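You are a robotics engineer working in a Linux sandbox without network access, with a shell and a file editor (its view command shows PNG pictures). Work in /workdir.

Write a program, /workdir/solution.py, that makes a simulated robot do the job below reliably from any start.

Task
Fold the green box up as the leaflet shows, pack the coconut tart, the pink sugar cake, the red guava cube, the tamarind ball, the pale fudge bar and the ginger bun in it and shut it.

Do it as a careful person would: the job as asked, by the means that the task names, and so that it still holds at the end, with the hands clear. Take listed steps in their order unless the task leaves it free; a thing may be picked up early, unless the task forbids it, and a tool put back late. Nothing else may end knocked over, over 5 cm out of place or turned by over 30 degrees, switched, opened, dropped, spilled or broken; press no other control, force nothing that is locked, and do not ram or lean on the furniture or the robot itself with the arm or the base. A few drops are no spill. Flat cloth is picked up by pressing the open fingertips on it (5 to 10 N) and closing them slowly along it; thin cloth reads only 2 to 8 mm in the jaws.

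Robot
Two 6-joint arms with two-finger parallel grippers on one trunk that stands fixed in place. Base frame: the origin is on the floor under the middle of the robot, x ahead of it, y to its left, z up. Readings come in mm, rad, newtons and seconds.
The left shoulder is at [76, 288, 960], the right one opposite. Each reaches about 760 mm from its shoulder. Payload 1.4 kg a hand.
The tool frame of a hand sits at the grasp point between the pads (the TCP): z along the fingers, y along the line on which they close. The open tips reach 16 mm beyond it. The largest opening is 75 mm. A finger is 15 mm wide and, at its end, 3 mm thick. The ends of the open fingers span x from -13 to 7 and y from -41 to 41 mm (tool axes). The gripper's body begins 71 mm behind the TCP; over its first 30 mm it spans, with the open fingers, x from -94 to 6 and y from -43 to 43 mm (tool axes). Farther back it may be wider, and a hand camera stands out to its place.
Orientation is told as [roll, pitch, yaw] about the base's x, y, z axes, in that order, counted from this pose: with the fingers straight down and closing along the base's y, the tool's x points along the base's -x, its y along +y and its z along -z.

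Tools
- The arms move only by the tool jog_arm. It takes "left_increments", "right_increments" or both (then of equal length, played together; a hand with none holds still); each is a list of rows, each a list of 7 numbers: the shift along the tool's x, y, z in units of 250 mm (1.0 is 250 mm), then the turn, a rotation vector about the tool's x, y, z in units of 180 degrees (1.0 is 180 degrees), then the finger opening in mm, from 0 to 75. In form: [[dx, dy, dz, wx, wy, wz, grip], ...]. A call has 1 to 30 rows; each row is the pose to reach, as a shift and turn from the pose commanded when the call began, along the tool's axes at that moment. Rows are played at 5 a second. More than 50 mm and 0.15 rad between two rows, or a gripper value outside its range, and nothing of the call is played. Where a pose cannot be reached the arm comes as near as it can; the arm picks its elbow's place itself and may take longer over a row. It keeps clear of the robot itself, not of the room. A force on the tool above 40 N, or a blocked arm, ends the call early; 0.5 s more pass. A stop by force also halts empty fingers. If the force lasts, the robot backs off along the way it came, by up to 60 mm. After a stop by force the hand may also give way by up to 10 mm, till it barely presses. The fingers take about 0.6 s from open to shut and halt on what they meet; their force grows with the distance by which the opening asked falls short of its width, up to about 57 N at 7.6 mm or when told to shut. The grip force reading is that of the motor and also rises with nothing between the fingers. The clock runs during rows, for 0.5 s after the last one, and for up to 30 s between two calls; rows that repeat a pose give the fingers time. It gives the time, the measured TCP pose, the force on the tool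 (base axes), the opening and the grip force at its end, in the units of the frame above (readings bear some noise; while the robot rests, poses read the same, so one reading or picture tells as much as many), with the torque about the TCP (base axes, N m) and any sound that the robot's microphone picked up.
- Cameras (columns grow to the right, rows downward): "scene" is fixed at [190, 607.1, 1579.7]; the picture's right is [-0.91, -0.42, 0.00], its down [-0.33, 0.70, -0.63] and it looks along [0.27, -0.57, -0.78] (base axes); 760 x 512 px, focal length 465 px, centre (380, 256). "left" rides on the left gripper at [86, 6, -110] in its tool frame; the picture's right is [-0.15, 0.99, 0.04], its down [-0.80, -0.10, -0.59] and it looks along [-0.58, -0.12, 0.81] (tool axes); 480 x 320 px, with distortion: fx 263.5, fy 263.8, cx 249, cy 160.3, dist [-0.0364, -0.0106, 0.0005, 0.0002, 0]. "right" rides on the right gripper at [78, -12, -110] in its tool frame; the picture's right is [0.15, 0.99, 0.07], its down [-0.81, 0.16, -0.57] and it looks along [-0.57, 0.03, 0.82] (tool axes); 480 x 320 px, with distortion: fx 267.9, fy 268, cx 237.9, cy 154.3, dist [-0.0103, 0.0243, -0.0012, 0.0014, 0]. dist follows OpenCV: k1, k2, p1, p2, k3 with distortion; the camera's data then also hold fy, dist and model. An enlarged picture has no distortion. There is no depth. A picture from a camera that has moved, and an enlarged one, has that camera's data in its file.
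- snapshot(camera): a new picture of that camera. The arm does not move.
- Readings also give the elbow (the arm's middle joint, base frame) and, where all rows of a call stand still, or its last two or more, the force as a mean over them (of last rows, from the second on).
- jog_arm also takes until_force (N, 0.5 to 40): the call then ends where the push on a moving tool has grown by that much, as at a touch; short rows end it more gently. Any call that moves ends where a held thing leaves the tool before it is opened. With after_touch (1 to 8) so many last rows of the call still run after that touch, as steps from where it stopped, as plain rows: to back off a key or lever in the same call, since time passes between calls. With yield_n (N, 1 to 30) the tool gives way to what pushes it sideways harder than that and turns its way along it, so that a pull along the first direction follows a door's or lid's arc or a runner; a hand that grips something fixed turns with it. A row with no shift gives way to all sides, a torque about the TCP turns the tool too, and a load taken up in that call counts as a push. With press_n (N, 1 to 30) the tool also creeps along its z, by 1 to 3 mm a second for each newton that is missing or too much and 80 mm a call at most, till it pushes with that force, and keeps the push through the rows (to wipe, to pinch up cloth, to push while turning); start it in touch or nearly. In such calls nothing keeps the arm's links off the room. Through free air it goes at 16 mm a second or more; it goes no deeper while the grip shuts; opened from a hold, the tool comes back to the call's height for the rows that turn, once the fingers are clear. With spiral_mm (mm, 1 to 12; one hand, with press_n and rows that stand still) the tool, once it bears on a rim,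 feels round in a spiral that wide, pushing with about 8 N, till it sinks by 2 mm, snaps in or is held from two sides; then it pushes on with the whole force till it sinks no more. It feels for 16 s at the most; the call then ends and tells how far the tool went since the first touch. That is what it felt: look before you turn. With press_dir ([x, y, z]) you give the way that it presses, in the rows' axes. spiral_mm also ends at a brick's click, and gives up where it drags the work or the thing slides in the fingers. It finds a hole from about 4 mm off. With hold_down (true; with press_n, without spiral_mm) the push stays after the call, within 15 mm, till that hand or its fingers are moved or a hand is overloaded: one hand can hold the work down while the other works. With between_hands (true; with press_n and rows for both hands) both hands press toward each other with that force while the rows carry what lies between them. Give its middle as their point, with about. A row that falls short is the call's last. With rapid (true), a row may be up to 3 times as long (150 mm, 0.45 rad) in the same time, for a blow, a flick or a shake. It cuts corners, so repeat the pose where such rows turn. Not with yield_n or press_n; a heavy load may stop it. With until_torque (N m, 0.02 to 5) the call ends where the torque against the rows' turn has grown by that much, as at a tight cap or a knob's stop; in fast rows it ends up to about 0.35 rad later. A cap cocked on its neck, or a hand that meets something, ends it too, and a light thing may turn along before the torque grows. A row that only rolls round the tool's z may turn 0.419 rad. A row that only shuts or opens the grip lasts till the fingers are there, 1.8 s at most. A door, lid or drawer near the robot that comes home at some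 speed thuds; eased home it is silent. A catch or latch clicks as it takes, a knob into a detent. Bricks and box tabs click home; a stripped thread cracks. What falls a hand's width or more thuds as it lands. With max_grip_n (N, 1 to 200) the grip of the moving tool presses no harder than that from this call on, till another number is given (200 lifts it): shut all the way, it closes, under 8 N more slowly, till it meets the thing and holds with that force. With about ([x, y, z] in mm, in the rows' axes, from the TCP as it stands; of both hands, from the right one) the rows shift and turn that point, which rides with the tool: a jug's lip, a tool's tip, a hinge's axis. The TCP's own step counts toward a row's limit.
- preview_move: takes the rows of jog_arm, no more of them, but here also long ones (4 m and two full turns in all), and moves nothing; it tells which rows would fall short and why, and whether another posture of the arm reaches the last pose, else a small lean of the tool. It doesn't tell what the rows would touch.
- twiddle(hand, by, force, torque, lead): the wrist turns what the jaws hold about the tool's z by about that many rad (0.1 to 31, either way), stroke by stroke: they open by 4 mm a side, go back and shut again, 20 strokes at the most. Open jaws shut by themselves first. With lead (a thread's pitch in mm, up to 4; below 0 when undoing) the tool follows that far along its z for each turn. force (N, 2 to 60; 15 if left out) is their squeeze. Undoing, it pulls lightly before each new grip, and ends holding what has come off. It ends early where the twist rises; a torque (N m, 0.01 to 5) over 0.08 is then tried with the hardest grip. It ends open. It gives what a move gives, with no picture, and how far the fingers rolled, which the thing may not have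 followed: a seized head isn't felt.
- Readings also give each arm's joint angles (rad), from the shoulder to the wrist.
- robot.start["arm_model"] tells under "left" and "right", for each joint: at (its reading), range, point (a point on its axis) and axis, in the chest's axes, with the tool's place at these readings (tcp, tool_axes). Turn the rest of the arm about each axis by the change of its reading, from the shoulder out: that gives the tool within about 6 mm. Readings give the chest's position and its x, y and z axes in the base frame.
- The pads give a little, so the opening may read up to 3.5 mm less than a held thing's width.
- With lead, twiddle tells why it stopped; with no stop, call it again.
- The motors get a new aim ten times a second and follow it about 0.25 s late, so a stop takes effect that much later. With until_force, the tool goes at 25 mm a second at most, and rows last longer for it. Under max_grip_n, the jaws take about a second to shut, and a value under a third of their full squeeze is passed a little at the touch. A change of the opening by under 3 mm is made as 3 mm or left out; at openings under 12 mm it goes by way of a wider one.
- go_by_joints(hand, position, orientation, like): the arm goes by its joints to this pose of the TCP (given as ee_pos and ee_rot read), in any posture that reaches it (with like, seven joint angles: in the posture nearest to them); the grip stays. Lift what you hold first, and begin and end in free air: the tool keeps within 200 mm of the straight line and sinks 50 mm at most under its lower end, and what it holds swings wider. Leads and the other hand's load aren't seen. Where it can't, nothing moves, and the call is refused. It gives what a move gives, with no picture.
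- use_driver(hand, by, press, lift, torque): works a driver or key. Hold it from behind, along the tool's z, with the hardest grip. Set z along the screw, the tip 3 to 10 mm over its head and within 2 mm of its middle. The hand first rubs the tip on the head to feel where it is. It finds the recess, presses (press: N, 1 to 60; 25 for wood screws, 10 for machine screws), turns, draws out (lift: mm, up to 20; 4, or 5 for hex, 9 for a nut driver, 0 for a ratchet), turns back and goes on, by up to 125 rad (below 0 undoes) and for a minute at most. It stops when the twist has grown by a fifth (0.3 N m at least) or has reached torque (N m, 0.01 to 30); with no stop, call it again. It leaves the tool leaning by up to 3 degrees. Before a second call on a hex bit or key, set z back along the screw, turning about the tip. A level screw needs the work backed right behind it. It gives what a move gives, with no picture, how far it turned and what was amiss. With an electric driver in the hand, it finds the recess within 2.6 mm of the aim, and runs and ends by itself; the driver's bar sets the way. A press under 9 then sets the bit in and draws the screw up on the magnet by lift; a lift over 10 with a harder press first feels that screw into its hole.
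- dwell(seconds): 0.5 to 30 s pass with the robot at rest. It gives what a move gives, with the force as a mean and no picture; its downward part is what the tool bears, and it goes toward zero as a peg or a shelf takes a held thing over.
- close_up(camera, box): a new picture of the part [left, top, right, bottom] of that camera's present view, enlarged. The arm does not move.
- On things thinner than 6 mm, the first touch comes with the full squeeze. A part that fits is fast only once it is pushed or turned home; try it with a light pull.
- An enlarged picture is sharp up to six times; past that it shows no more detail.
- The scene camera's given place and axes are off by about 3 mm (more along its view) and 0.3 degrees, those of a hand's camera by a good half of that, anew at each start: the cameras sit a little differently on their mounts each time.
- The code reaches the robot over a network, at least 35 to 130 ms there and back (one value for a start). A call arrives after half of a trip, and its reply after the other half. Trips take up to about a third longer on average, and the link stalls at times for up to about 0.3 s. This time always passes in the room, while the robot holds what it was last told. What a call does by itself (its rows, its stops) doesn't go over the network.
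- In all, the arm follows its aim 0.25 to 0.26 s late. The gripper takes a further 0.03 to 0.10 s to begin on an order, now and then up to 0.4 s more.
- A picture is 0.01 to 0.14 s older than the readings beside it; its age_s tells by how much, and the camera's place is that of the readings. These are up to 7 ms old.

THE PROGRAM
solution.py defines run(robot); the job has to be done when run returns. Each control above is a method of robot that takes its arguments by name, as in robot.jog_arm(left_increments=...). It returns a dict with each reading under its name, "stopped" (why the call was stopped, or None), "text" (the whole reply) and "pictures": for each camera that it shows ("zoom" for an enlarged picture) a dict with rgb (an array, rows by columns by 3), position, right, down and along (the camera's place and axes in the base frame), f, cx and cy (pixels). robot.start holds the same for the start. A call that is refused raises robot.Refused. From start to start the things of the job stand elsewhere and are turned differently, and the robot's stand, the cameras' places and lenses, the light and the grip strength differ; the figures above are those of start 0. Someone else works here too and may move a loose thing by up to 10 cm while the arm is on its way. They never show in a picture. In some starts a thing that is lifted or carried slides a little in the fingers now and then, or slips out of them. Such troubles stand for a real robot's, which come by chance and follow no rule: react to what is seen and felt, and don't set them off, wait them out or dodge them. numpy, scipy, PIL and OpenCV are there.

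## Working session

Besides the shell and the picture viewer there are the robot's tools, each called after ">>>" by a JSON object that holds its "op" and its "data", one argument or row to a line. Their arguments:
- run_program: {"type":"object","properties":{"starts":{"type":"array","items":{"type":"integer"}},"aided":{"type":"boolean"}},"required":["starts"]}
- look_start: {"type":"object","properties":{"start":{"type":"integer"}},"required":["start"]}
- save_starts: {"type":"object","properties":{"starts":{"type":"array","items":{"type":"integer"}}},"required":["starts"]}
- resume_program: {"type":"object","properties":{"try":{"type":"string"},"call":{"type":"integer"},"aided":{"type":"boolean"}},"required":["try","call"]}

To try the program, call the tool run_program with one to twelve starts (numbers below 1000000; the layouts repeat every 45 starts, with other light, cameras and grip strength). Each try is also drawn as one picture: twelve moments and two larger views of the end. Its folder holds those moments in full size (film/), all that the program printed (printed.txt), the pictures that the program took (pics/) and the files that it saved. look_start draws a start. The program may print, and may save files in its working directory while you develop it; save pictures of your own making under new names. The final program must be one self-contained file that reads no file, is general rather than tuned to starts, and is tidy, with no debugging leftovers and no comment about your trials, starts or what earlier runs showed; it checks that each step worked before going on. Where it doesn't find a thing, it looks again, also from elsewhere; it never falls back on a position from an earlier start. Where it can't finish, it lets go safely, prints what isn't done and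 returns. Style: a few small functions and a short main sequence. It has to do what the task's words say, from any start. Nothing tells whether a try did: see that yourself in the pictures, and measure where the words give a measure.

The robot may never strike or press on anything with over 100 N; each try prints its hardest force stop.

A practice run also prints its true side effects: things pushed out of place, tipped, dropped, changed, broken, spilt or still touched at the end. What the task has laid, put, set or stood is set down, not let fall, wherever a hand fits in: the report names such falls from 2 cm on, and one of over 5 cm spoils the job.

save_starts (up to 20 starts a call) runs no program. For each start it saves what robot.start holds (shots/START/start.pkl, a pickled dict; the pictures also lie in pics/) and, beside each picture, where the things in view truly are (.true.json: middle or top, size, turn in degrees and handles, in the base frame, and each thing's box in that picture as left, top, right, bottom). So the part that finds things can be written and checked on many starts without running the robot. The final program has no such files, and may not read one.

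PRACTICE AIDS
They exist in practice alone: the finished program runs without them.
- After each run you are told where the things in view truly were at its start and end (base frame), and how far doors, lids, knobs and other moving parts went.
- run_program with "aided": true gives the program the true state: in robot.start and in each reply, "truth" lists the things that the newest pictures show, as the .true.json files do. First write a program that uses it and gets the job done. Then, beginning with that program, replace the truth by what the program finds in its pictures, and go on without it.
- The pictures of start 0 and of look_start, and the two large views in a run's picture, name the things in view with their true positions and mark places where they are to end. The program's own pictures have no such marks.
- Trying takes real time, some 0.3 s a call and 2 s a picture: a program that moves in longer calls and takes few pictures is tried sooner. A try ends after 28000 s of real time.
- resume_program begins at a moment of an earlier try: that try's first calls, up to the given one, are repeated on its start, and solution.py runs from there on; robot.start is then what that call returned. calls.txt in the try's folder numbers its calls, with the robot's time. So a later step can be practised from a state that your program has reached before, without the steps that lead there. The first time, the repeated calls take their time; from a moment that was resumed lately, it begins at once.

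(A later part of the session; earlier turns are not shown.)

```bash
cd /workdir && cat src/e_fold.py src/z_main.py
```

```text
# ---------------------------------------------------------------- folding

SIDES = "near side", "far side"
WORK_Y = 280


class Crease:
    """Hand poses across one panel's crease. Tilt leans the hand the way that the panel folds."""

    def __init__(self, place, name, along=20):
        panel = PANELS[name]
        spot, self.camera = {"side": (along * Y, Y if place.yaw > -12 else -Y),
                             "wing": (212 * Y, -Y), "flap": (-25 * X, -X)}[name[-4:]]
        self.place, self.hinge, self.out = place, panel.hinge + spot, panel.out
        self.width = ((panel.outline - panel.hinge[:2]) @ panel.out[:2]).max()

    def way(self, u, z, tilt, grip, press=0.0, lever=0.0):
        level = upright(self.camera)
        return Way(self.place.at(*(self.hinge + u * self.out + z * Z)),
                   self.place.R @ turn(np.cross(self.out, Z), tilt) @ level,
                   grip, -press * Z, lever * level[:, 1] @ self.out)

    def straddle(self, inside, tilt, span, z=CARD, press=0.0):
        """The inner fingertip is this far inside the crease."""
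        u, rise = polar(tilt) * span / 2
        return self.way(u - inside, z + rise, tilt, span, press, -span / 2)

    def outer(self, u, z, tilt, span):
        """The outer fingertip is this far outside the crease."""
        return self.way(*([u, z] - polar(tilt) * span / 2), tilt, span)

    def pinch(self, angle, radius, grip=0.0, z=2.0):
        u, rise = radius * polar(angle)
        return self.way(u, z + rise, angle - 90, grip)


def most(arm, way_at, values):
    """The first of the values whose way point is within reach."""
    for value in values:
        if arm.solve(way_at(value)) is not None:
            return value
    raise Trouble(f"the {arm.name} hand cannot reach its work")


def sprung(angle):
    """Where a crease comes to rest after it was held at an angle."""
    return max(0, min(0.59 * angle, angle - 14))


def stroke(arm, crease, rest):
    """Pin the card with one fingertip and lever the panel's edge up with the other."""
    inside = 69 - crease.width * polar(rest)[0]
    land = crease.straddle(inside, -6, 75, z=7, press=4)
    arm.go(crease.straddle(inside, -6, 75, z=40))
    arm.settle(crease.straddle(inside, -6, 75, z=22))
    arm.go(land._replace(force=0 * Z), land._replace(lever=-land.lever),
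           crease.straddle(inside, -3.5, 75, press=27)._replace(lever=0.3 * land.lever), speed=30)
    arm.grip(0, 19, 1.0)
    way = crease.straddle(min(inside, inside + arm.width - 67), 10, arm.width)
    arm.go(way._replace(grip=0, force=-27 * (Z + 0.2 * crease.place.R @ crease.out)), speed=40, wait=4)
    arm.grip(75)
    arm.go(arm.way._replace(force=0 * Z), crease.straddle(inside, 0, 75, z=45))


def catch(arm, crease, rest):
    """Take a raised panel by its faces. Gives the radius at which it is held."""
    edge, top = crease.width * polar(rest)
    tilt = most(arm, lambda t: crease.outer(edge + 20, 4, t - 3, 50), range(int(np.clip(rest - 60, -25, 0)), 10, 3))
    z = max(4, 3 + top / 2 + 17 * polar(tilt)[1])
    arm.swing(crease.outer(edge + 20, top + 35, tilt, 55))
    arm.settle(crease.outer(edge + 14, z + 6, tilt, 55))
    arm.go(crease.outer(edge + 8, z, tilt, 45), crease.outer(0.65 * edge + 3, z, tilt, 20), speed=40)
    arm.go(crease.outer(0.3 * edge, crease.width / 2, tilt, 0), speed=999, wait=0.8, max_grip_n=200)
    if not 1 < arm.width < 5:
        raise Trouble("the fingers missed the panel")
    return (arm.pose()[0][2] - crease.place.origin[2] - 2) / polar(tilt)[0]


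def inspect(arm, box, name):
    """Measure a panel from above its crease."""
    crease = Crease(box.place, name)
    arm.swing(first(arm, (crease.straddle(inside, 0, 75, z=100) for inside in (55, 75, 95))))
    box.look(arm, name)
    return Crease(box.place, name)


def fold_up(arm, box, name, angle, enough, goal):
    """Raise a panel off the table, carry the box to a place by it, bend it to an angle and let it spring back."""
    crease = inspect(arm, box, name)
    for strokes in range(9):
        if box[name] > 23 - 1.3 * strokes:
            break
        stroke(arm, crease, box[name])
        box[name] += 0.3 * (28 - box[name])
        crease = inspect(arm, box, name)
    if box[name] < enough:
        radius = catch(arm, crease, box[name])
        arm.go(crease.pinch(90, radius), speed=80)
        carry(arm, box, goal)
        crease.place = goal
        angle = most(arm, lambda a: crease.pinch(a + 3, radius), range(angle, 80, -2))
        box[name] = sprung(angle)
        arc = [crease.pinch(a, radius) for a in np.linspace(88, angle, 4)]
        arm.go(*arc, speed=70, wait=10)
        arm.go(*arc[::-1], speed=100)
        arm.settle(arc[0], 4)
        arm.grip(60)
        arm.go(crease.pinch(88, 80, 60))
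        inspect(arm, box, name)
    if box[name] < enough:
        raise Trouble(f"the {name} stands at only {box[name]:.0f} degrees")


def carry(arm, box, goal):
    """Slide the held box to a place. It is drawn clear of the things beside and behind it before it is turned."""
    start, way = box.place, arm.way
    gap = goal.at(*MIDDLE) - start.at(*MIDDLE)
    via = start._replace(origin=start.origin + [min(gap[0], -0.3 * abs(start.yaw)), max(gap[1], 0), 0])
    ways = []
    for share in np.linspace(0, 1, 2 + int(abs(goal.yaw - start.yaw) / 15)):
        place = via.toward(goal, share)
        R = place.R @ start.R.T
        ways.append(way._replace(p=place.origin + R @ (way.p - start.origin) + 2 * Z, R=R @ way.R))
    arm.go(*ways, speed=80)
    box.place = goal


def drag(arm, box, goal, spot):
    """Slide the box to a place, without turning it, with the open fingertips pressed on a spot."""
    start, box.place = box.place, goal._replace(yaw=box.place.yaw)
    begin, end = (Way(place.at(*spot, CARD), DOWN, 75) for place in (start, box.place))
    hold_down(arm, begin, 10)
    force = 4 * unit(end.p - begin.p) - 10 * Z
    arm.go(begin._replace(force=force), end._replace(force=force), speed=70, wait=0.4)
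    arm.go(end._replace(force=-6 * Z), end, end._replace(p=end.p + 50 * Z), speed=80)


def bring(arm, box, goal, tolerance=10):
    """Move the box, by a standing side if it has one, until it is seen at the place."""
    for _ in range(4):
        place = box.place
        walls = [name for name in SIDES[::-1] if box[name] > 60 and box["base"] < 15
                 and arm.solve(Crease(place, name).pinch(box[name], 80)) is not None]
        if np.linalg.norm(place.origin - goal.origin) < tolerance and (not walls or abs(place.yaw - goal.yaw) < tolerance / 2):
            return
        if walls:
            pinch(arm, Crease(place, walls[0], -10).pinch(box[walls[0]], 27), 38)
            carry(arm, box, goal)
            arm.settle(arm.way._replace(p=arm.way.p - 2 * Z), 3)
            release(arm, 38)
        else:
            spots = [(0, 200)] + [(0, 20), (-60, 60), (60, 60)] * int(box["base"] < 15)
            drag(arm, box, goal, min(spots, key=lambda spot: np.linalg.norm(place.at(*spot)[:2] - [390, 300])))
        hover(arm, box.place.at(0, 170 if box["base"] > 15 else 20))
        box.look(arm)
        tolerance += 3
    raise Trouble("the box does not slide into place")


def workable(arm, box, name):
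    crease = Crease(box.place, name)
    return crease.outer(55, 0, 0, 0).p[0] > 242 and arm.solve(crease.outer(70, 40, -8, 55), margin=0.08) is not None


def sides_up(left, right, box):
    hover(left, box.place.at(0, 20))
    box.look(left, *SIDES)
    for name in sorted(SIDES, key=lambda name: not workable(left, box, name)):
        if box[name] < 74:
            if not workable(left, box, name):
                bring(left, box, box.place.moved(412 if name == "near side" else 372, WORK_Y))
            fold_up(left, box, name, 148, 74, box.place.moved(372, WORK_Y))


def lean(direction, tilt):
    """Tool axes with the fingers leaning toward a direction, one above the other."""
    across = np.cross(heading(direction), Z)
    return turn(across, tilt) @ upright(-across)


def pinch(arm, way, opening, thickness=(1, 5), force=200):
    """Come down along the fingers onto a standing wall and take hold of it."""
    def above(height):
        return way._replace(p=way.p - height * way.R[:, 2], grip=opening)
    arm.swing(first(arm, map(above, (80, 60, 45))))
    arm.settle(above(32), 3)
    arm.settle(above(0), 3)
    arm.grip(0, force, 0.8)
    if not thickness[0] < arm.width < thickness[1]:
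        raise Trouble("the fingers missed the card")


def release(arm, opening=40):
    """Open, and draw back along the fingers."""
    arm.grip(opening)
    arm.go(first(arm, (arm.way._replace(p=arm.way.p - d * arm.way.R[:, 2], force=0 * Z) for d in (75, 55, 40))))


def hold_down(arm, way, force):
    arm.swing(way._replace(p=way.p + 75 * Z))
    arm.settle(way._replace(p=way.p + 14 * Z), 4)
    arm.go(way, way._replace(force=-force * Z), speed=30)


def stand_by(right, box):
    """The right hand waits in front of the box."""
    right.swing(Way(box.place.origin * Z + [340, -40, 170], lean(80, 45), 0))


def ear_in(left, box, name):
    side, end = np.sign(PANELS[name].outline[0])
    place, wall = box.place, 106.5 + 29 * polar(box[PANELS[name].parent])[0]

    def way(angle, x=108.5):
        along = heading(end * (90 + side * angle))
        return Way(place.at(*(35 * along + [side * x, end * 78, 29])), upright(side * place.R @ along), 0)

    pinch(left, way(box[name], wall), 40)
    left.go(*map(way, np.linspace(box[name], 150, 11)), speed=130, wait=8)
    box[name] = 88
    left.go(way(120), way(88), speed=130)
    release(left, 30)


def ears_in(left, right, box):
    bring(left, box, box.place.moved(388, WORK_Y))
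    for side, which in (NEAR, "near "), (FAR, "far "):
        ears = [which + "front ear", which + "back ear"]
        if min(box[ear] for ear in ears) < 70:
            stand_by(right, box)
            hold_down(right, Way(box.place.at(-side * 76, -160, CARD), lean(box.place.yaw + 88, 45), 0), 10)
            for ear in ears:
                if box[ear] < 70:
                    ear_in(left, box, ear)
            right.step(70 * Z)
            stand_by(right, box)
        hover(left, box.place.at(side * 40, 0))
        box.look(left, *ears)
        if min(box[ear] for ear in ears) < 70:
            raise Trouble(f"the {which}ears do not stay in")


def pitched(place, way, angle):
    """The way point turned up about the crease between base and back wall."""
    R, pivot = turn(place.R @ X, -angle), place.at(0, 81.5)
    return way._replace(p=pivot + R @ (way.p - pivot), R=R @ way.R)


def at_front(place, x, u, z, tilt, grip=0, aim=88):
    """The right hand's upper fingertip, `u` outside the front crease."""
    R = lean(place.yaw + aim, tilt)
    lever = np.sign(R[2, 1]) * grip / 2
    return Way(place.at(x, -81.5 - u, z) - lever * R[:, 1], R, grip, 0 * Z, lever)


def under_rim(place, x, front, top, inner, tilt, **hand):
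    """The fingertip on the outside of the inner wall, with the way to push as its force."""
    slope = front + top + inner
    rim = [0, CARD / 2] + 42.5 * polar(front) + 7.3 * polar(front + top) + 41 * polar(slope)
    touch = max(slope, 105 - tilt)
    way = at_front(place, x, *(rim - 15 * polar(touch) + 3 * polar(touch - 90)), tilt, **hand)
    return way._replace(force=place.R @ [0, *polar(90 - slope)])


def follow(arm, way_at, keys, limit, ahead=4):
    """Push along a path through these keys, with the force raised until the card gives way."""
    path = [way_at(*key) for a, b in zip(keys, keys[1:])
            for key in np.linspace(a, b, int(np.linalg.norm(way_at(*a).p - way_at(*b).p) / 2), endpoint=False)]
    points, here, aside, push = np.array([way.p for way in path]), 0, 0 * Z, 1.5
    arm.go(path[0]._replace(force=0 * Z), speed=50)
    for _ in range(len(path) + 20):
        aim, normal = path[min(here + ahead, len(path) - 1)], path[here].force
        aside = aside - normal * (aside @ normal)
        arm.go(aim._replace(force=push * normal + aside), speed=60)
        p = arm.pose()[0]
        here = int(np.linalg.norm(points - p, axis=1).argmin())
        if here >= len(path) - 2:
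            return
        aside = np.clip(aside + 0.08 * (points[here] - p), -9, 9)
        push = np.clip(push + 0.17 * (aim.p - p) @ normal, 0, limit)
    raise Trouble("the card does not give way")


FRONT = "front", "top", "inner"


def front_wall_up(left, right, box):
    """Tip the box so that a finger gets under the front wall, and bend that up."""
    bring(left, box, box.place.moved(388, WORK_Y), tolerance=12)
    place = box.place
    wall = Crease(place, "near side", 35).pinch
    pinch(left, wall(box["near side"], 16), 45)
    left.go(*(pitched(place, wall(90, 16), angle) for angle in (0, 8, 19)), speed=60)
    right.swing(at_front(place, -30, 140, 65, 50, aim=80))
    right.settle(at_front(place, -30, 110, 25, 50, aim=80), 4)
    right.go(under_rim(place, -30, 24, 7, 6, 50, aim=80)._replace(force=0 * Z), speed=60)
    left.go(pitched(place, wall(90, 16), 8), wall(box["near side"], 16)._replace(force=-3 * Z), speed=40)
    follow(right, lambda *key: under_rim(place, -30, *key, aim=80), [(26, 7, 6, 50), (72, 7, 6, 50)], 9, ahead=6)
    right.go(right.way, wait=6)
    box["front"] = 33
    right.go(under_rim(place, -30, 50, 2, 2, 50, aim=80)._replace(force=0 * Z),
             at_front(place, -30, 90, 35, 50, aim=80), at_front(place, -30, 120, 60, 50, aim=80), speed=60)
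    release(left, 45)
    stand_by(right, box)
    hover(left, box.place.at(0, -60))
    box.look(left, "front")
    if box["front"] < 20:
        raise Trouble("the front wall lies flat again")


def lock(arm, place):
    """Squeeze the inner wall against the front wall and push its tabs into their slots."""
    def way(u, z, grip, force):
        return Way(place.at(-10, -81.5 - u, z), lean(place.yaw + 88, 31), grip, -force * Z)

    arm.clicks = 0
    arm.go(way(-10, 16, 30, 10), way(-9, 18, 20, 5), way(-5, 22, 0, 0), wait=6, max_grip_n=200)
    for _ in range(16):
        if arm.width <= 9.1:
            break
        arm.grip(arm.width + 3.5, wait=0.2)
        arm.grip(0, wait=2)
    inward = unit(arm.way.R[:, 2] - Z)
    for force in 10, 16, 21, 25:
        if arm.clicks < 2 and 6 < arm.width < 13:
            arm.go(arm.way._replace(force=force * inward), wait=2, max_grip_n=20)
    arm.step(0 * Z)
    arm.go(arm.way._replace(grip=max(12, arm.width)), speed=999)
    arm.go(arm.way._replace(grip=45), speed=12, max_grip_n=200)
    release(arm, 45)


def front_wall_over(left, right, box):
    """Roll the wall's top and the inner wall in over the ears."""
    place = box.place
    hold_down(left, Way(place.at(0, 35, CARD), place.R @ turn(X, -15) @ DOWN, 0), 20)
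    keys = np.maximum([(0, 0, 0, 50), (65, 6, 5, 45), (91, 7, 6, 36), (93, 50, 10, 33), (93, 92, 10, 32), (93, 92, 40, 31)],
                      [box["front"], box["top"], box["inner"], 0])
    keys[:, 3] = np.interp(keys[:, :3].sum(1), [37, 76, 104, 153, 225], [50, 45, 36, 33, 31])

    def way(*key):
        return under_rim(place, -10, *key, grip=40)

    begin = way(*keys[0])._replace(force=0 * Z)
    right.swing(begin._replace(p=begin.p + place.R @ [0, -30, 10]))
    right.settle(begin._replace(p=begin.p + place.R @ [0, -14, 2]), 4)
    box["front"], box["top"], box["inner"] = 53, 55, 35
    follow(right, way, keys, 19)
    left.step(0 * Z)
    left.step(place.R @ [0, 40, 130])
    lock(right, place)
    if right.clicks:
        box["front"], box["top"], box["inner"], box["near side"], box["far side"] = 90, 81, 98, 90, 90
    stand_by(right, box)
    hover(left, box.place.at(0, -20))
    box.look(left, *FRONT)
    if box["front"] < 80:
        raise Trouble("the tabs do not hold")


def prop(place, angle, back=0):
    """The right hand's fingers under the tipped base."""
    y, z = 125 * polar(angle)
    return Way(place.at(-25, 81.5 - y - back, z - 4), lean(place.yaw + 75, 68), 0)


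def back_wall_up(left, right, box):
    """Tip the tray up against its lid, which stays on the table, and prop it there."""
    def way(place, angle, lift=0.0):
        hold = pitched(place, Way(place.at(0, -77.8, 18), place.R @ turn(Y, -22) @ DOWN, 0), angle)
        return hold._replace(p=hold.p + lift * Z)

    pinch(left, way(box.place, 0), 45, thickness=(6, 12))
    left.go(way(box.place, 0, 3), way(box.place.moved(385, LID_Y), 0, 3), speed=80)
    place = box.place = box.place.moved(385, LID_Y)
    angle = most(left, lambda a: way(place, a + 3), range(90, 50, -2))
    left.go(*(way(place, a) for a in np.linspace(0, angle, 9)), wait=4)
    right.swing(prop(place, 47, back=90))
    right.settle(prop(place, 47), 3)
    left.go(*(way(place, a) for a in np.linspace(angle, 49, 4)))
    box["base"], box["back"] = 45, 0
    release(left, 45)
    hover(left, box.place.at(0, 170))
    box.look(left, "base")


LID_Y = 168


def wings_up(left, right, box):
    for name, x in ("far wing", 385), ("near wing", 425):
        if box[name] < 42:
            if not workable(left, box, name):
                bring(left, box, box.place.moved(x, LID_Y))
            fold_up(left, box, name, 92, 42, box.place.moved(810 - x, LID_Y))


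def flap_in(left, right, box):
    """Fold the lid's flap over, and press its crease flat so that it stays in."""
    fold_up(left, box, "flap", 140, 70, box.place.moved(385, LID_Y))
    crease = Crease(box.place, "flap")
    left.swing(crease.straddle(48, 20, 70, z=60))
    left.settle(crease.straddle(48, 20, 70, z=15), 3)
    left.go(crease.straddle(48, 20, 70), crease.straddle(48, 20, 70, press=20), speed=30)
    left.go(crease.straddle(48, 20, 21, press=20), speed=20, wait=6, max_grip_n=200)
    left.go(crease.straddle(48, 20, 70, press=20), speed=30)
    left.go(crease.straddle(48, 20, 70), crease.straddle(48, 20, 70, z=60))
    box["flap"] = 98
    inspect(left, box, "flap")
    if box["flap"] < 88:
        raise Trouble("the flap does not stay in")


def set_down(left, right, box):
    """Lift the lid by its flap, so that the tray sinks onto the table."""
    def way(place, angle):
        return pitched(place, Crease(place, "flap").pinch(box["flap"], 22), -angle)

    pinch(left, way(box.place, 0), 45)
    right.step(-140 * box.place.R @ Y)
    left.go(*(way(box.place, angle) for angle in (15, 30, 40)), speed=80)
    box.place, box["base"], box["back"] = box.place.moved(365, 175), 0, 37
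    left.go(way(box.place, 40))
    release(left, 45)
    stand_by(right, box)
    hover(left, box.place.at(0, 20), distance=330)
    box.look(left, "back")


# ---------------------------------------------------------------- the job

def let_go(left, right):
    """Stop pressing, open the hands and lift them clear."""
    for arm in left, right:
        try:
            arm.go(arm.way._replace(force=0 * Z), speed=60)
            arm.go(arm.way._replace(grip=max(arm.way.grip, 45)), speed=30, max_grip_n=200)
            release(arm, arm.way.grip)
        except (Trouble, arm.robot.Refused) as trouble:
            print(f"{arm.name} hand: {trouble}")


def attempt(step, left, right, box, tries=3):
    for _ in range(tries):
        try:
            step(left, right, box)
            return True
        except (Trouble, box.robot.Refused) as trouble:
            print(f"{step.__name__}: {trouble}")
            let_go(left, right)
    return False


STEPS = [get_bearings, sides_up, ears_in, front_wall_up, front_wall_over, back_wall_up,
         wings_up, flap_in, set_down]
```

```bash
cd /workdir && cat src/b_see.py src/d_box.py
```

```text
# ---------------------------------------------------------------- seeing the box

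class Place(namedtuple("Place", "origin yaw")):
    """Where the box is: the table under the middle of its base, with y toward the lid."""

    @property
    def R(self):
        return turn(Z, self.yaw)

    def at(self, x, y, z=0.0):
        return self.origin + self.R @ [x, y, z]

    def moved(self, x, y, yaw=0.0):
        return Place(np.array([x, y, self.origin[2]]), yaw)

    def toward(self, goal, share):
        """Part of the way to another place, turning about the middle of the flat blank."""
        yaw = self.yaw + share * (goal.yaw - self.yaw)
        return Place((1 - share) * self.at(*MIDDLE) + share * goal.at(*MIDDLE) - turn(Z, yaw) @ MIDDLE, yaw)


Panel = namedtuple("Panel", "parent hinge out outline")


def blank():
    """The panels of the flat box, each with the crease by which it hangs on its parent."""
    def mirrored(*half):
        return np.array(half + tuple((-x, y) for x, y in half[::-1]))
    panels = {
        "base": Panel(None, 81.5 * Y, -Y, mirrored((106.5, -81.5), (106.5, 81.5))),
        "front": Panel("base", -81.5 * Y, -Y, mirrored((106.5, -124), (106.5, -81.5))),
        "top": Panel("front", -124 * Y, -Y, mirrored((102.6, -131.3), (103, -124))),
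        "inner": Panel("top", -131.3 * Y, -Y, mirrored(
            (40.7, -171.8), (42.5, -174.7), (73.5, -174.7), (75.3, -171.8), (100, -171.8), (102.6, -131.3))),
        "back": Panel(None, 81.5 * Y, Y, mirrored((106.2, 81.5), (106.2, 125))),
        "lid": Panel("back", 125 * Y, Y, mirrored((102, 125), (102, 277.5))),
        "flap": Panel("lid", 277.5 * Y, Y, mirrored((97, 277.5), (85.2, 312.3)))}
    for side, which in (NEAR, "near "), (FAR, "far "):
        for name, parent, hinge, out, *outline in (
                ("side", "base", 106.5, side * X, (106.5, -78.5), (149, -78.5), (149, 78.5), (106.5, 78.5)),
                ("front ear", which + "side", 78.5, -Y,
                 (109.3, -78.5), (109.3, -133.3), (137.2, -133.3), (147.2, -113.5), (147.2, -78.5)),
                ("back ear", which + "side", 78.5, Y,
                 (109.3, 78.5), (147.2, 78.5), (147.2, 109.5), (137.2, 129.2), (109.3, 129.2)),
                ("wing", "lid", 102, side * X,
                 (102, 131.8), (113, 136), (124, 148.5), (136.6, 169.7), (136.6, 257.7), (102, 271.3))):
            panels[which + name] = Panel(parent, hinge * out, out, np.array(outline[::side]) * [side, 1])
    return panels


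PANELS = blank()
MIDDLE = 70 * Y
INDEX = {name: i for i, name in enumerate(PANELS)}
CHART = np.full((1200, 1200), -1, np.int16)
for _name, _panel in PANELS.items():
    cv2.fillPoly(CHART, [np.int32(np.round(2 * _panel.outline + 400))], INDEX[_name])


def panel_at(points):
    column, row = np.clip(2 * points[..., :2] + 400.5, 0, 1199).astype(int).T
    return CHART[row, column].T


def rim_points():
    """Points around all panels, once for each face: panel, face, place, outward direction, whether cut."""
    found = []
    for i, panel in enumerate(PANELS.values()):
        corners = np.pad(panel.outline, ((0, 0), (0, 1)))
        for a, b in zip(corners, np.roll(corners, -1, 0)):
            count = int(np.linalg.norm(b - a) / 7)
            found += [(i, face, a + (b - a) * (k + 0.5) / count, np.cross(unit(b - a), Z))
                      for k in range(count) for face in (-1, 1)]
    owner, face, points, out = map(np.array, zip(*found))
    return owner, face, points, out, panel_at(points + 1.4 * out) < 0


OWNER, FACE, RIM, OUTWARD, CUT = rim_points()


def frames(state):
    """Axes and origins that take each panel from the flat blank to the room."""
    placed = {None: (turn(Z, state[3]), state[:3] + CARD / 2 * Z)}
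    for (name, panel), angle in zip(PANELS.items(), state[4:]):
        R, origin = placed[panel.parent]
        folded = R @ turn([panel.out[1], -panel.out[0], 0], angle)
        placed[name] = folded, origin + (R - folded) @ panel.hinge
    return map(np.array, zip(*(placed[name] for name in PANELS)))


class View:
    """A picture without distortion or colour cast, and the place of its camera."""

    def __init__(self, picture):
        self.K = np.array([[picture["f"], 0, picture["cx"] - 0.5],
                           [0, picture.get("fy") or picture["f"], picture["cy"] - 0.5], [0, 0, 1]])
        self.p, self.R = camera_place(picture)
        rgb = cv2.undistort(np.float32(picture["rgb"]) + 3, self.K, picture.get("dist"))
        self.clear = cv2.erode(np.uint8(rgb[..., 0] > 2), np.ones((5, 5)), borderValue=0)
        rgb = cv2.GaussianBlur(np.maximum(rgb, 1), (0, 0), 0.8)
        self.rgb = rgb / np.median(rgb[rgb.min(2) > 0.85 * np.percentile(rgb.min(2), 97)], axis=0)
        red, green, blue = np.moveaxis(self.rgb, 2, 0)
        self.greenness = green - (red + blue) / 2
        self.green = np.uint8(green > np.maximum(1.22 * red, 1.08 * blue))

    def project(self, points, shake=np.zeros(6)):
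        seen = (points - self.p - shake[:3]) @ exp(shake[3:] / 200) @ self.R @ self.K.T
        return seen[..., :2] / np.maximum(seen[..., 2:], 1)

    def on_level(self, pixels, height):
        rays = np.insert(pixels, 2, 1, axis=-1) @ np.linalg.inv(self.K).T @ self.R.T
        return self.p + rays * (height - self.p[2]) / np.minimum(rays[..., 2:], -1e-3)


def sample(image, pixels, order=0):
    return map_coordinates(image, [pixels[..., 1], pixels[..., 0]], order=order)


def borders(view, state):
    """Where the green should end in this view: panels, points on them, and the way out of the green."""
    axes, origins = frames(state)
    R, eyes = axes[OWNER], np.einsum("pji,pj->pi", axes, view.p - origins)[:, None]

    def depth(points):
        rays = unit(points - view.p) @ axes
        far = -eyes[..., 2] / (rays[..., 2] + 1e-9)
        hit = (far > 0) & (panel_at(eyes + far[..., None] * rays) == np.arange(len(axes))[:, None])
        return np.where(hit, far, np.inf).min(0)

    points, out, normal = rotated(R, RIM) + origins[OWNER], rotated(R, OUTWARD), R[:, :, 2] * FACE[:, None]
    distance, eye = np.linalg.norm(view.p - points, axis=1), unit(view.p - points)
    pixel = distance / view.K[0, 0]
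    aside = unit(np.cross(np.cross(out, normal), eye))
    aside *= np.sign(dot(aside, normal))[:, None]
    points = points + CARD / 2 * np.where(CUT[:, None], normal, aside)
    beyond, across = (np.isfinite(depth(points + way * (2.5 + 2 * pixel[:, None]) * aside)) for way in (1, -1))
    flutes_show = CARD * dot(out, eye) > np.maximum(pixel, 1)
    usable = np.where(CUT, np.where(flutes_show, beyond, (beyond != across) & (dot(normal, eye) > 0)),
                      across & ~beyond)
    pixels = view.project(points)
    usable &= (depth(points) > distance - 6) & (sample(view.clear, pixels) > 0)
    leaving = unit(((aside * np.where(beyond, -1, 1)[:, None]) @ view.R)[:, :2])
    local = np.einsum("nji,nj->ni", R, points - origins[OWNER])
    return OWNER[usable], local[usable], pixels[usable], leaving[usable]


def edges(view, pixels, leaving, reach):
    """How far along each line the green ends, and whether it does."""
    steps = np.arange(-reach - 4, reach + 4.1, 0.25)
    lines = pixels[:, None] + steps[:, None] * leaving[:, None]
    level = sample(view.greenness, lines, 1)
    drop = -4 * gaussian_filter1d(level, 2, axis=1, order=1)[:, 12:-12]
    fair = (sample(view.green, lines[:, :-24]) & sample(view.clear, lines[:, 24:])) > 0
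    fair &= (drop > 0.1 * level[:, :-24]) & (drop >= np.roll(drop, 1, 1)) & (drop >= np.roll(drop, -1, 1))
    merit = fair * drop * np.maximum(0, 1 - (steps[12:-12] / (reach + 0.9)) ** 2)
    return steps[12:-12][merit.argmax(1)], merit.max(1, initial=0) > 0.004


Fit = namedtuple("Fit", "state shake weight support")


def fit(view, state, spread, unrest=1.0, reach=22):
    """Fit the box, and the camera's place a little, to the edges in a view."""
    spread = np.r_[spread, [unrest] * 6]
    free, start = np.flatnonzero(spread), np.r_[state, np.zeros(6)]
    values = start.copy()
    for reach in np.r_[np.geomspace(reach, 3, 9), 3, 3]:
        moved = copy.copy(view)
        moved.p, moved.R = view.p + values[-6:-3], exp(values[-3:] / 200) @ view.R
        owner, local, pixels, leaving = borders(moved, values[:-6])
        miss, found = edges(view, pixels, leaving, reach)

        def shift(values):
            axes, origins = frames(values[:-6])
            return dot(view.project(rotated(axes[owner], local) + origins[owner], values[-6:]) - pixels, leaving)

        slopes = np.transpose([shift(values + 0.01 * step) / 0.01 for step in np.eye(len(values))[free]])
        step, noise = np.zeros(len(free)), reach / 4
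        for _ in range(4):
            trusted = slopes.T * found / (noise ** 2 + (miss - slopes @ step) ** 2) / 4
            weight = trusted @ slopes + np.diag(spread[free] ** -2.0)
            step = np.linalg.solve(weight, trusted @ miss + (start - values)[free] / spread[free] ** 2)
        values[free] += step
    agree = found & (np.abs(miss) < 1.6)
    return Fit(values[:-6], values[-6:], weight[-6:, -6:], agree.sum() / (len(agree) + 10))


def search(view, state, turns):
    """Slide the box's shape over the whole table, and fit it where it covers the most green."""
    corner, cell = np.array([0, -500]), 4
    grid = np.moveaxis(np.mgrid[:230, :330], 0, -1) * cell + corner
    pixels = view.project(np.insert(np.float64(grid), 2, state[2], axis=2))
    chart = np.float32((2.0 * sample(view.green, pixels) - 1) * sample(view.clear, pixels))
    tries = []
    for yaw in state[3] + turns:
        shape = np.zeros((170, 170), np.float32)
        for R, origin, panel in zip(*frames(np.r_[state[:3], yaw, state[4:]]), PANELS.values()):
            shadow = view.on_level(view.project(panel.outline @ R[:, :2].T + origin), state[2])
            cv2.fillPoly(shape, [np.int32((shadow - state[:3])[:, 1::-1] / cell + 85.5)], 1)
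        scores = cv2.filter2D(chart, -1, 2 * shape - cv2.dilate(shape, np.ones((11, 11))))
        best = np.unravel_index(scores.argmax(), scores.shape)
        tries.append((scores.max(), *grid[best], state[2], yaw))
    return np.r_[max(tries)[1:], state[4:]]


class Box:
    """What is known of the box: its place, and the angle of each crease."""

    def __init__(self, robot):
        self.robot, self.state = robot, np.r_[400, 0, 740, 0, np.zeros(len(PANELS))]

    def __getitem__(self, name):
        return self.state[4 + INDEX[name]]

    def __setitem__(self, name, angle):
        self.state[4 + INDEX[name]] = angle

    @property
    def place(self):
        return Place(self.state[:3].copy(), (self.state[3] + 160) % 360 - 160)

    @place.setter
    def place(self, place):
        self.state[:4] = *place.origin, place.yaw

    def find_flat(self):
        """Find the flat box, and the table's height, with the fixed camera."""
        view = View(self.robot.snapshot(camera="scene")["pictures"]["scene"])
        rough = search(view, self.state, np.arange(0, 360, 4))
        seen = fit(view, rough, np.r_[30, 30, 20, 10, np.zeros(len(PANELS))], unrest=0.001, reach=10)
        if seen.support < 0.45:
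            raise Trouble("the box is not to be seen")
        self.state = seen.state

    def look(self, arm, *moved):
        """Measure the box from where the hand is. The creases named may be far from where they were thought."""
        view = hand_view(arm)
        spread = np.r_[10, 10, 0, 4, [12 if name in moved else 0.3 + 1.5 * (abs(self[name]) > 5) for name in PANELS]]
        seen = fit(view, self.state, spread)
        if seen.support < 0.55:
            seen = max(seen, fit(view, search(view, self.state, np.arange(-30, 31, 5)), spread), key=SUPPORT)
        self.last = view, seen
        if seen.support < 0.4:
            raise Trouble("the box does not look as it should")
        self.state = seen.state


SUPPORT = lambda seen: seen.support


def hover(arm, target, cameras=(180, 150, 210, 120, 240, 90, 270), distance=290):
    """Bring the hand's camera to look down on a point, from the first of these directions that it can."""
    ways = (gaze(arm, target, target + distance * turn(heading(camera + 90), slant) @ Z, heading(camera))
            for camera in cameras for slant in (20, 10, 0, 30, 40))
    arm.swing(first(arm, (way for way in ways if (way.p - 180 * way.R[:, 2])[0] > 210)))


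def first(arm, ways):
    """The first of the way points that is well within reach."""
    for way in ways:
        if arm.solve(way, margin=0.08) is not None:
            return way
    raise Trouble(f"the {arm.name} hand cannot reach its work")


def get_bearings(left, right, box):
    """Find the flat box and calibrate both arms on it."""
    rest(right, 0.6)
    rest(left, 1.2)
    box.find_flat()
    before = box.place
    for arm, low, high in (left, 0, 480), (right, -300, 220):
        calibrate(arm, box.state, viewpoints(arm, before, [220, low, 170], [520, high, 330]))
        rest(arm, 1.2 if arm is left else 0.0)
    check = Box(box.robot)
    check.find_flat()
    if np.linalg.norm(check.place.at(*MIDDLE) - before.at(*MIDDLE)) > 6:
        raise Trouble("the box was moved meanwhile")
```

```bash
cd /workdir && cat src/c_cal.py dev/harness.py dev/lg.sh dev/build.sh solution.py
```

```text
def hand_view(arm):
    """A picture from the hand's camera, with the hand itself masked."""
    view = View(arm.robot.snapshot(camera=arm.name)["pictures"][arm.name])
    p, R = arm.pose()
    view.p, view.R = p + R @ arm.eye, R @ arm.eye_axes
    for side in -1, 1:
        finger = (FINGER + arm.width / 2 * Y) * [1, side, 1]
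        cv2.fillConvexPoly(view.clear, cv2.convexHull(np.int32(view.project(p + finger @ R.T))), 0)
    view.clear[int(0.81 * len(view.clear)):] = 0
    return view


FINGER = np.array([(8, -3, 3), (8, 6, 3), (-8, -3, 3), (10, -3, -71), (10, 28, -62), (-91, 30, -60), (-91, -4, -60)])


def upright(camera):
    """Tool axes with the fingers straight down and the hand's camera on this side."""
    return np.column_stack([camera, np.cross(camera, Z), -Z])


def heading(degrees):
    return np.r_[polar(degrees), 0]


def gaze(arm, target, eye, camera, grip=75):
    """The way point that shows the target above the fingertips, seen from `eye`."""
    level = upright(camera)
    now, wanted = level @ unit([-0.36, 0, 0.93]), unit(target - eye)
    R = exp(unit(np.cross(now, wanted)) * np.arccos(now @ wanted)) @ level
    return Way(eye - R @ arm.eye, R, grip)


def rest(arm, swivel=0.0):
    """Draw the arm back above its base, turned away from the other one by `swivel` rad."""
    q = [swivel * np.sign(arm.points[0, 1] * arm.axes[0, 2]), 0, 1.75, 1.25, 1.57, 0]
    arm.swing(Way(*arm.forward(q + arm.offset)[:2], arm.way.grip))


def viewpoints(arm, place, low, high):
    """Hand poses of all sorts, within the given corners, that show the flat box."""
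    dice = np.random.default_rng(0)
    for _ in range(3000):
        eye = dice.uniform(low, high) + place.origin * Z
        target = place.at(*dice.uniform([-80, -120], [80, 220]))
        way = gaze(arm, target, eye, heading(dice.uniform(0, 360)))
        sight = target - eye
        if (way.p[2] > place.origin[2] + 80 and 270 < way.p[0] < 500 and way.R[2, 2] < -0.6
                and 180 < np.linalg.norm(sight) < -1.7 * sight[2] and (way.p - 180 * way.R[:, 2])[0] > 210
                and arm.solve(way, margin=0.15) is not None):
            yield way


def calibrate(arm, state, ways):
    """Find the joints' offsets, and how the arm's base and camera sit, from views of the flat box."""
    spread = np.r_[0.01, 0.015, 0.015, 0.06, 0.02, 0.06, 15, 8, 5, [2.5] * 3, [0.003] * 3]
    eye, eye_axes, errors, sights = arm.eye, arm.eye_axes, 0 * spread, []

    def misses(errors):
        arm.offset, arm.shift, slid, twist = np.split(errors * spread, [6, 9, 12])
        arm.eye, arm.eye_axes = eye + slid, exp(twist) @ eye_axes
        found = [errors]
        for q, seen_p, seen_R, weight in sights:
            p, R, _ = arm.forward(q + arm.offset)
            miss = np.r_[seen_p - p - R @ arm.eye, 200 * log(seen_R @ (R @ arm.eye_axes).T)]
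            found.append(2 * np.arcsinh(weight @ miss / 2))
        return np.concatenate(found)

    for way in itertools.islice(ways, 30):
        arm.swing(way)
        view = hand_view(arm)
        seen = fit(view, state, 0 * state, unrest=30, reach=70 if len(sights) < 3 else 25)
        if seen.support > 0.68:
            weight = np.linalg.cholesky(np.linalg.inv(np.linalg.inv(seen.weight) / 2 + 0.6 * np.eye(6))).T
            sights.append((arm.q, view.p + seen.shake[:3], exp(seen.shake[3:] / 200) @ view.R, weight))
            errors = least_squares(misses, errors, max_nfev=4).x
            misses(errors)
        if len(sights) == 16:
            return
    raise Trouble(f"the {arm.name} camera does not see the box well enough")
import main,pickle,os,time,traceback,builtins
from main import *
cv2.setNumThreads(1)
np.set_printoptions(linewidth=200,suppress=True,precision=1)
TRUE={'front':'front wall','top':'wall top','inner':'inner wall','back':'back wall','lid':'lid','flap':'lid flap'}
for a,b in(('near ','left '),('far ','right ')):
    for n in('side','front ear','back ear','wing'): TRUE[a+n]=b+n.replace('wing','lid wing')
G=dict(calls=0,frame=0*Z,step='',fix=False)
def say(*a):
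    with open('log.txt','a') as f: builtins.print(G['calls'],*a,file=f)
main.print=lambda *a,**k:say('!!',*a)
class Proxy:
    def __init__(s,r): s.r,s.start,s.Refused=r,r.start,r.Refused
    def __getattr__(s,n):
        f=getattr(s.r,n)
        def call(**k):
            G['calls']+=1;r=f(**k);s.last=r
            if 'heard:' in r['text']: say('heard',r['text'].partition('heard:')[2].partition('\n')[0])
            return r
        return call
def truth(r):
    s=np.full(19,np.nan);T={t['name']:t for t in r.get('truth',[])}
    for n,t in TRUE.items():
        for k,v in T.items():
            if 'now' in v and k[10:]==t: s[4+INDEX[n]]=v['now']
    b=T.get('green box')
    if b:
        s[:2]=b['centre'][:2]-turn(Z,b['yaw'])[:2,1]*81.5*(1-polar(b['tilt'])[0])+G['frame'][:2];s[3]=b['yaw'];s[4]=b['tilt'];s[4+INDEX['back']]-=b['tilt']
    return s
def diff(a,t):
    d=a-t;d[3]=(d[3]+90)%180-90;return d
_look=Box.look
def look(s,arm,*moved,**k):
    prior=s.state.copy();err=None
    try: _look(s,arm,*moved,**k)
    except Trouble as e: err=e
    t=truth(s.robot.last);d=diff(s.state,t)
    bad={n:(round(s[n]),round(t[4+i])) for n,i in INDEX.items() if abs(d[4+i])>4 or(n in moved and t[4+i]==t[4+i])}
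    say('look',s.state[[0,1,3]].round(),'err',d[[0,1,3]],'sup %.2f'%G['fit'].support,bad,err or '')
    with open('looks.pkl','ab') as f: pickle.dump((G['calls'],G['step'],moved,prior,t,s.robot.last['pictures'][arm.name],G['view'].p,G['view'].R,np.packbits(G['view'].clear)),f)
    if G['fix'] and(err or(np.abs(d)>[7,7,9,4]+[9]*15).any()):
        say('FIXED');s.state=s.state-np.nan_to_num(d)
    elif err: raise err
Box.look=look
_fit=main.fit
def fit(view,*a,**k):
    f=_fit(view,*a,**k)
    if G.get('view') is not view or f.support>G['fit'].support: G.update(view=view,fit=f)
    return f
main.fit=fit
_cal=main.calibrate
def calibrate(arm,state,ways):
    G['frame']=0*Z;t=truth(G['start']);G['frame']=np.nan_to_num(state[:3]-t[:3])
    _cal(arm,state,ways);say('cal',arm.name,(arm.offset*1000).round(),arm.shift,'frame',G['frame'])
main.calibrate=calibrate
def traced(name):
    f=getattr(main,name)
    def g(arm,*a,**k):
        try: return f(arm,*a,**k)
        finally: say(' ',name,'w',arm.width,'e',(arm.pose()[0]-arm.way.p).round(),'f',arm.way.force.round())
    setattr(main,name,g)
for n in('catch','pinch','follow','lock'): traced(n)
Arm.loaded=False
Arm.__getstate__=lambda s:{**s.__dict__,'robot':None,'reply':{k:v for k,v in s.reply.items() if k not in('pictures','truth')}}
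Box.__getstate__=lambda s:{**s.__dict__,'robot':None,'last':None}
def go(robot,resume=None,until=None,fix=False,steps=None,tries=3):
    r=Proxy(robot);G['fix']=fix;names=[s.__name__ for s in STEPS]
    if robot.start['t']:
        import glob
        def gap(f): a=pickle.load(open(f,'rb'))[0].reply;return abs(a['t']-robot.start['t'])+sum(np.abs(np.subtract(a[k],robot.start[k])).sum() for k in('left_ee_pos','right_ee_pos'))
        f=min(glob.glob('/workdir/runs/*/%s.pkl'%resume),key=gap);say(f,gap(f))
        L,R,box,G['calls'],G['frame']=pickle.load(open(f,'rb'));i=names.index(resume) if resume in names else 0
        L.robot=R.robot=box.robot=r;q=L.q;L.read(robot.start);say('resumed',np.abs(q-L.q).max())
    else:
        G['start']=robot.start;L,R,box=Arm(r,'left'),Arm(r,'right'),Box(r);L.other,R.other=R,L;i=0
    t0=time.time()
    for step in steps or STEPS[i:]:
        G['step']=n=step.__name__;pickle.dump((L,R,box,G['calls'],G['frame']),open(n+'.pkl','wb'));say('STEP',n,'t',L.reply['t'],'real',round(time.time()-t0))
        if n==until: break
        try: ok=attempt(step,L,R,box,tries)
        except Exception: say(traceback.format_exc());ok=False
        if not ok: builtins.print('FAILED',n);break
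    else: pickle.dump((L,R,box,G['calls'],G['frame']),open('end.pkl','wb'));say('END real',round(time.time()-t0))

def watch(box,names,arms=('right',),cam='right',when=lambda:True):
    _play=Arm.play
    def play(s,*a):
        _play(s,*a)
        if s.name in arms and when():
            t=truth(s.robot.snapshot(camera=cam));P=box.place;I=lambda v:' '.join('%.0f'%x for x in v)
            say('tip',I(P.R.T@(s.pose()[0]-P.origin)),'f',I(P.R.T@s.way.force),'w',s.width,'a',I(t[4+INDEX[n]] for n in names),'d',I(t[:2]-P.origin[:2]))
    Arm.play=play
# usage: lg.sh RUN START [from-step] [to-step]
sed -n "/STEP ${3:-get}/,/STEP ${4:-zzz}/p" /workdir/runs/$1_start$2/log.txt | sed -E "s/\. / /g;s/\.\]/]/g;s/ +/ /g;s/\[ /[/g;s/ \]/]/g;s/['{}():,]//g;s/ look//;s/ err//;s/sup 0//;s/near /n/g;s/far /f/g;s/the box does not look as it should/NOLOOK/" | tr '\n' '|'; echo
cat /workdir/src/[a-z]_*.py > /workdir/dev/main.py
import sys
sys.path.insert(0,'/workdir/dev')
import harness,main
def front(L,R,box):
    harness.watch(box,('front','top','inner','base'));main.front_wall_over(L,R,box)
def run(robot): harness.go(robot,'front_wall_over',steps=[front],fix=True,tries=1)
```

```bash
cd /workdir && cat dev/dry2.py dev/mont.py dev/draw.py; cat dev/front2.py; ls runs | tail -12
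```

```text
import sys;sys.path.insert(0,'/workdir/dev')
import main,pickle,traceback
from main import *
BODY=np.array([(x,y,z) for x in(-94,6) for y in(-43,43) for z in(-71,-101)]+[(x,y,z) for x in(66,106) for y in(-20,20) for z in(-100,-130)]+[(-90,y,-47) for y in(-26,26)])-TIP
class Rb:
    Refused=KeyError
    start=pickle.load(open(f'/workdir/shots/{sys.argv[1]}/start.pkl','rb'))
    def __getattr__(s,n): return lambda **k:s.start
def play(s,path,options,others=None):
    if others:
        for a,b in zip(path,others): play(s,[a],{});play(s.other,[b],{})
        return
    where='>'.join([f'{f.name}:{f.lineno}' for f in traceback.extract_stack() if 'main' in f.filename and f.lineno>260][-2:]);rec['n']+=1
    po,Ro=s.other.pose();wo=po+Ro@([-44,0,-166]-TIP);bo=po+BODY@Ro.T
    for q,way in path:
        p,R,_=s.forward(q+s.offset);w=p+R@([-44,0,-166]-TIP);b=p+BODY@R.T
        for k,v in(('wrists',np.linalg.norm(w-wo)),('z',b[:,2].min()-box.state[2]),('hands',np.linalg.norm(b[:,None]-bo,axis=2).min()),('plate',min(np.linalg.norm(np.maximum(0,b[:,::2]-[165,850]),axis=1).min(),np.linalg.norm(np.maximum(0,w[::2]-[165,850]))-45))): rec[k]=min(rec.get(k,(1e9,)),(round(v),where))
    s.aim,s.way=path[-1];s.q=s.command=s.aim;s.clicks=2
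Arm.play=play
Arm.width=property(lambda s:9 if any(f.name in('back_wall_up','lock') for f in traceback.extract_stack()) else 60 if traceback.extract_stack()[-2].name=='stroke' else 2.5)
def cal(arm,state,ways):
    for w in itertools.islice(ways,20): arm.swing(w)
main.calibrate=cal;Box.look=lambda *a,**k:None
r=Rb();L,R,box=Arm(r,'left'),Arm(r,'right'),Box(r);L.other,R.other=R,L
for st in STEPS:
    if st.__name__ in sys.argv[3:]: continue
    rec=dict(n=0)
    try: st(L,R,box)
    except Trouble as e: print('TROUBLE',e,[f'{f.name}:{f.lineno}' for f in traceback.extract_tb(e.__traceback__)][1:4])
    lim=dict(wrists=190,z=35,hands=70,plate=35)
    print(st.__name__,rec['n'],{k:v for k,v in rec.items() if k in lim and v[0]<lim[k]})
    if st.__name__ in sys.argv[2:3]: break
#!/usr/bin/env python3
# usage: mont.py run cols width [glob filter] [from:to]
import sys,glob,cv2,numpy as np
run=sys.argv[1];cols=int(sys.argv[2]);w=int(sys.argv[3]);pat=sys.argv[4] if len(sys.argv)>4 else '*'
d=sorted(glob.glob('/workdir/runs/*'),key=lambda p:int(p.split('/')[-1].split('_')[0]))[-1] if run=='last' else glob.glob('/workdir/runs/%03d_*'%int(run))[0]
fs=[f for f in sorted(glob.glob(d+'/pics/*'+pat+'*.png')) if '/000_' not in f] if '/' not in pat else sorted(glob.glob(d+'/'+pat))
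if len(sys.argv)>5:
    a=sys.argv[5]
    fs=eval('fs['+a+']') if ':' in a else [fs[int(i)] for i in a.split(',')]
h=int(w*512/760);ims=[]
for f in fs:
    im=cv2.imread(f);im=(255*(im/255.)**.7).astype(np.uint8)
    im=cv2.resize(im,(w,h),interpolation=cv2.INTER_AREA);cv2.putText(im,f.split('/')[-1][:-4],(3,14),0,.5,(0,0,255),1);ims.append(im)
while len(ims)%cols: ims.append(ims[0]*0)
cv2.imwrite('/tmp/m.png',np.vstack([np.hstack(ims[i:i+cols]) for i in range(0,len(ims),cols)]))
print(d,len(fs))
from main import *
def draw(view,f,text='',ref=None):
    v=copy.copy(view);v.p,v.R=view.p+f.shake[:3],exp(f.shake[3:]/200)@view.R
    im=v.rgb.copy() if v.rgb.dtype==np.uint8 else np.uint8(np.clip(v.rgb*170,0,255))
    im[v.clear==0]//=2
    if ref is not None:
        for R,o,p in zip(*frames(ref),PANELS.values()):
            P=p.outline@R[:,:2].T+o
            if ((P-v.p)@v.R[:,2]).min()>20: cv2.polylines(im,[np.int32(v.project(P))],True,(80,80,255),1)
    o,l,px,lv=borders(v,f.state);m,fd=edges(v,px,lv,3)
    for p,ok in zip(px,fd&(abs(m)<1.6)): cv2.circle(im,tuple(np.int32(p+.5)),1,(255,255,0) if ok else(255,0,0),-1)
    im=cv2.resize(im,(480,320));cv2.putText(im,text+' %.2f'%f.support,(5,310),0,.5,(255,255,255),1)
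    return im
def sheet(ims,cols=4):
    ims=list(ims);ims+=[0*ims[0]]*(-len(ims)%cols)
    cv2.imwrite('/tmp/m.png',np.vstack([np.hstack(ims[i:i+cols]) for i in range(0,len(ims),cols)])[...,::-1])
import sys,os
sys.path.insert(0,'/workdir/dev')
from steps import *
def run(robot):
    x=Ex(robot);L,R=x.L,x.R;P=x.look();brief(x,'right',FW[:3])
    def F(u,z,t=50,g=40):
        Rr=lean(P.yaw+88,t,-1);return Way(P.at(-10,-81.5-u,z)-Rr[:,1]*np.sign(Rr[2,1])*g/2,Rr,g,0*Z,np.sign(Rr[2,1])*g/2)
    N=lambda a:P.R@[0,-polar(a+90)[0],polar(a+90)[1]]
    def C(h,h2,h3,t=50):
        e=42.5*polar(h)+7.3*polar(h+h2)+41*polar(h+h2+h3)+[0,1.5]
        a=max(h+h2+h3,105-t);p=e-14*polar(a)+3*polar(a-90)
        return F(*p,t)._replace(force=N(h+h2+h3))
    def path(*keys): return [C(*v) for a,b in zip(keys,keys[1:]) for v in np.linspace(a,b,int(np.linalg.norm(C(*a).p-C(*b).p)/2)+1,endpoint=False)]
    H=lambda z,f=0:Way(P.at(0,35,z),turn(P.R@X,-15)@upright(P.R@-X),0,-f*Z)
    L.swing(H(100));L.settle(H(18),4);L.go(H(3),H(3,20),speed=30)
    R.swing(F(95,45));R.settle(F(82,42),4);R.go(C(33,2,2)._replace(force=0*Z),speed=50)
    try: follow(R,path((33,2,2,50),(65,6,5,45),(91,7,6,36),(93,50,10,33),(93,92,10,32),(93,92,40,31)),1.5,15)
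    except Trouble as e: print(e)
    x.st('L');print(angs(x),x.look())
100_start11
100_start14
100_start2
101_start11
101_start16
101_start2
101_start7
102_start11
102_start16
102_start2
102_start7
103_start11
```

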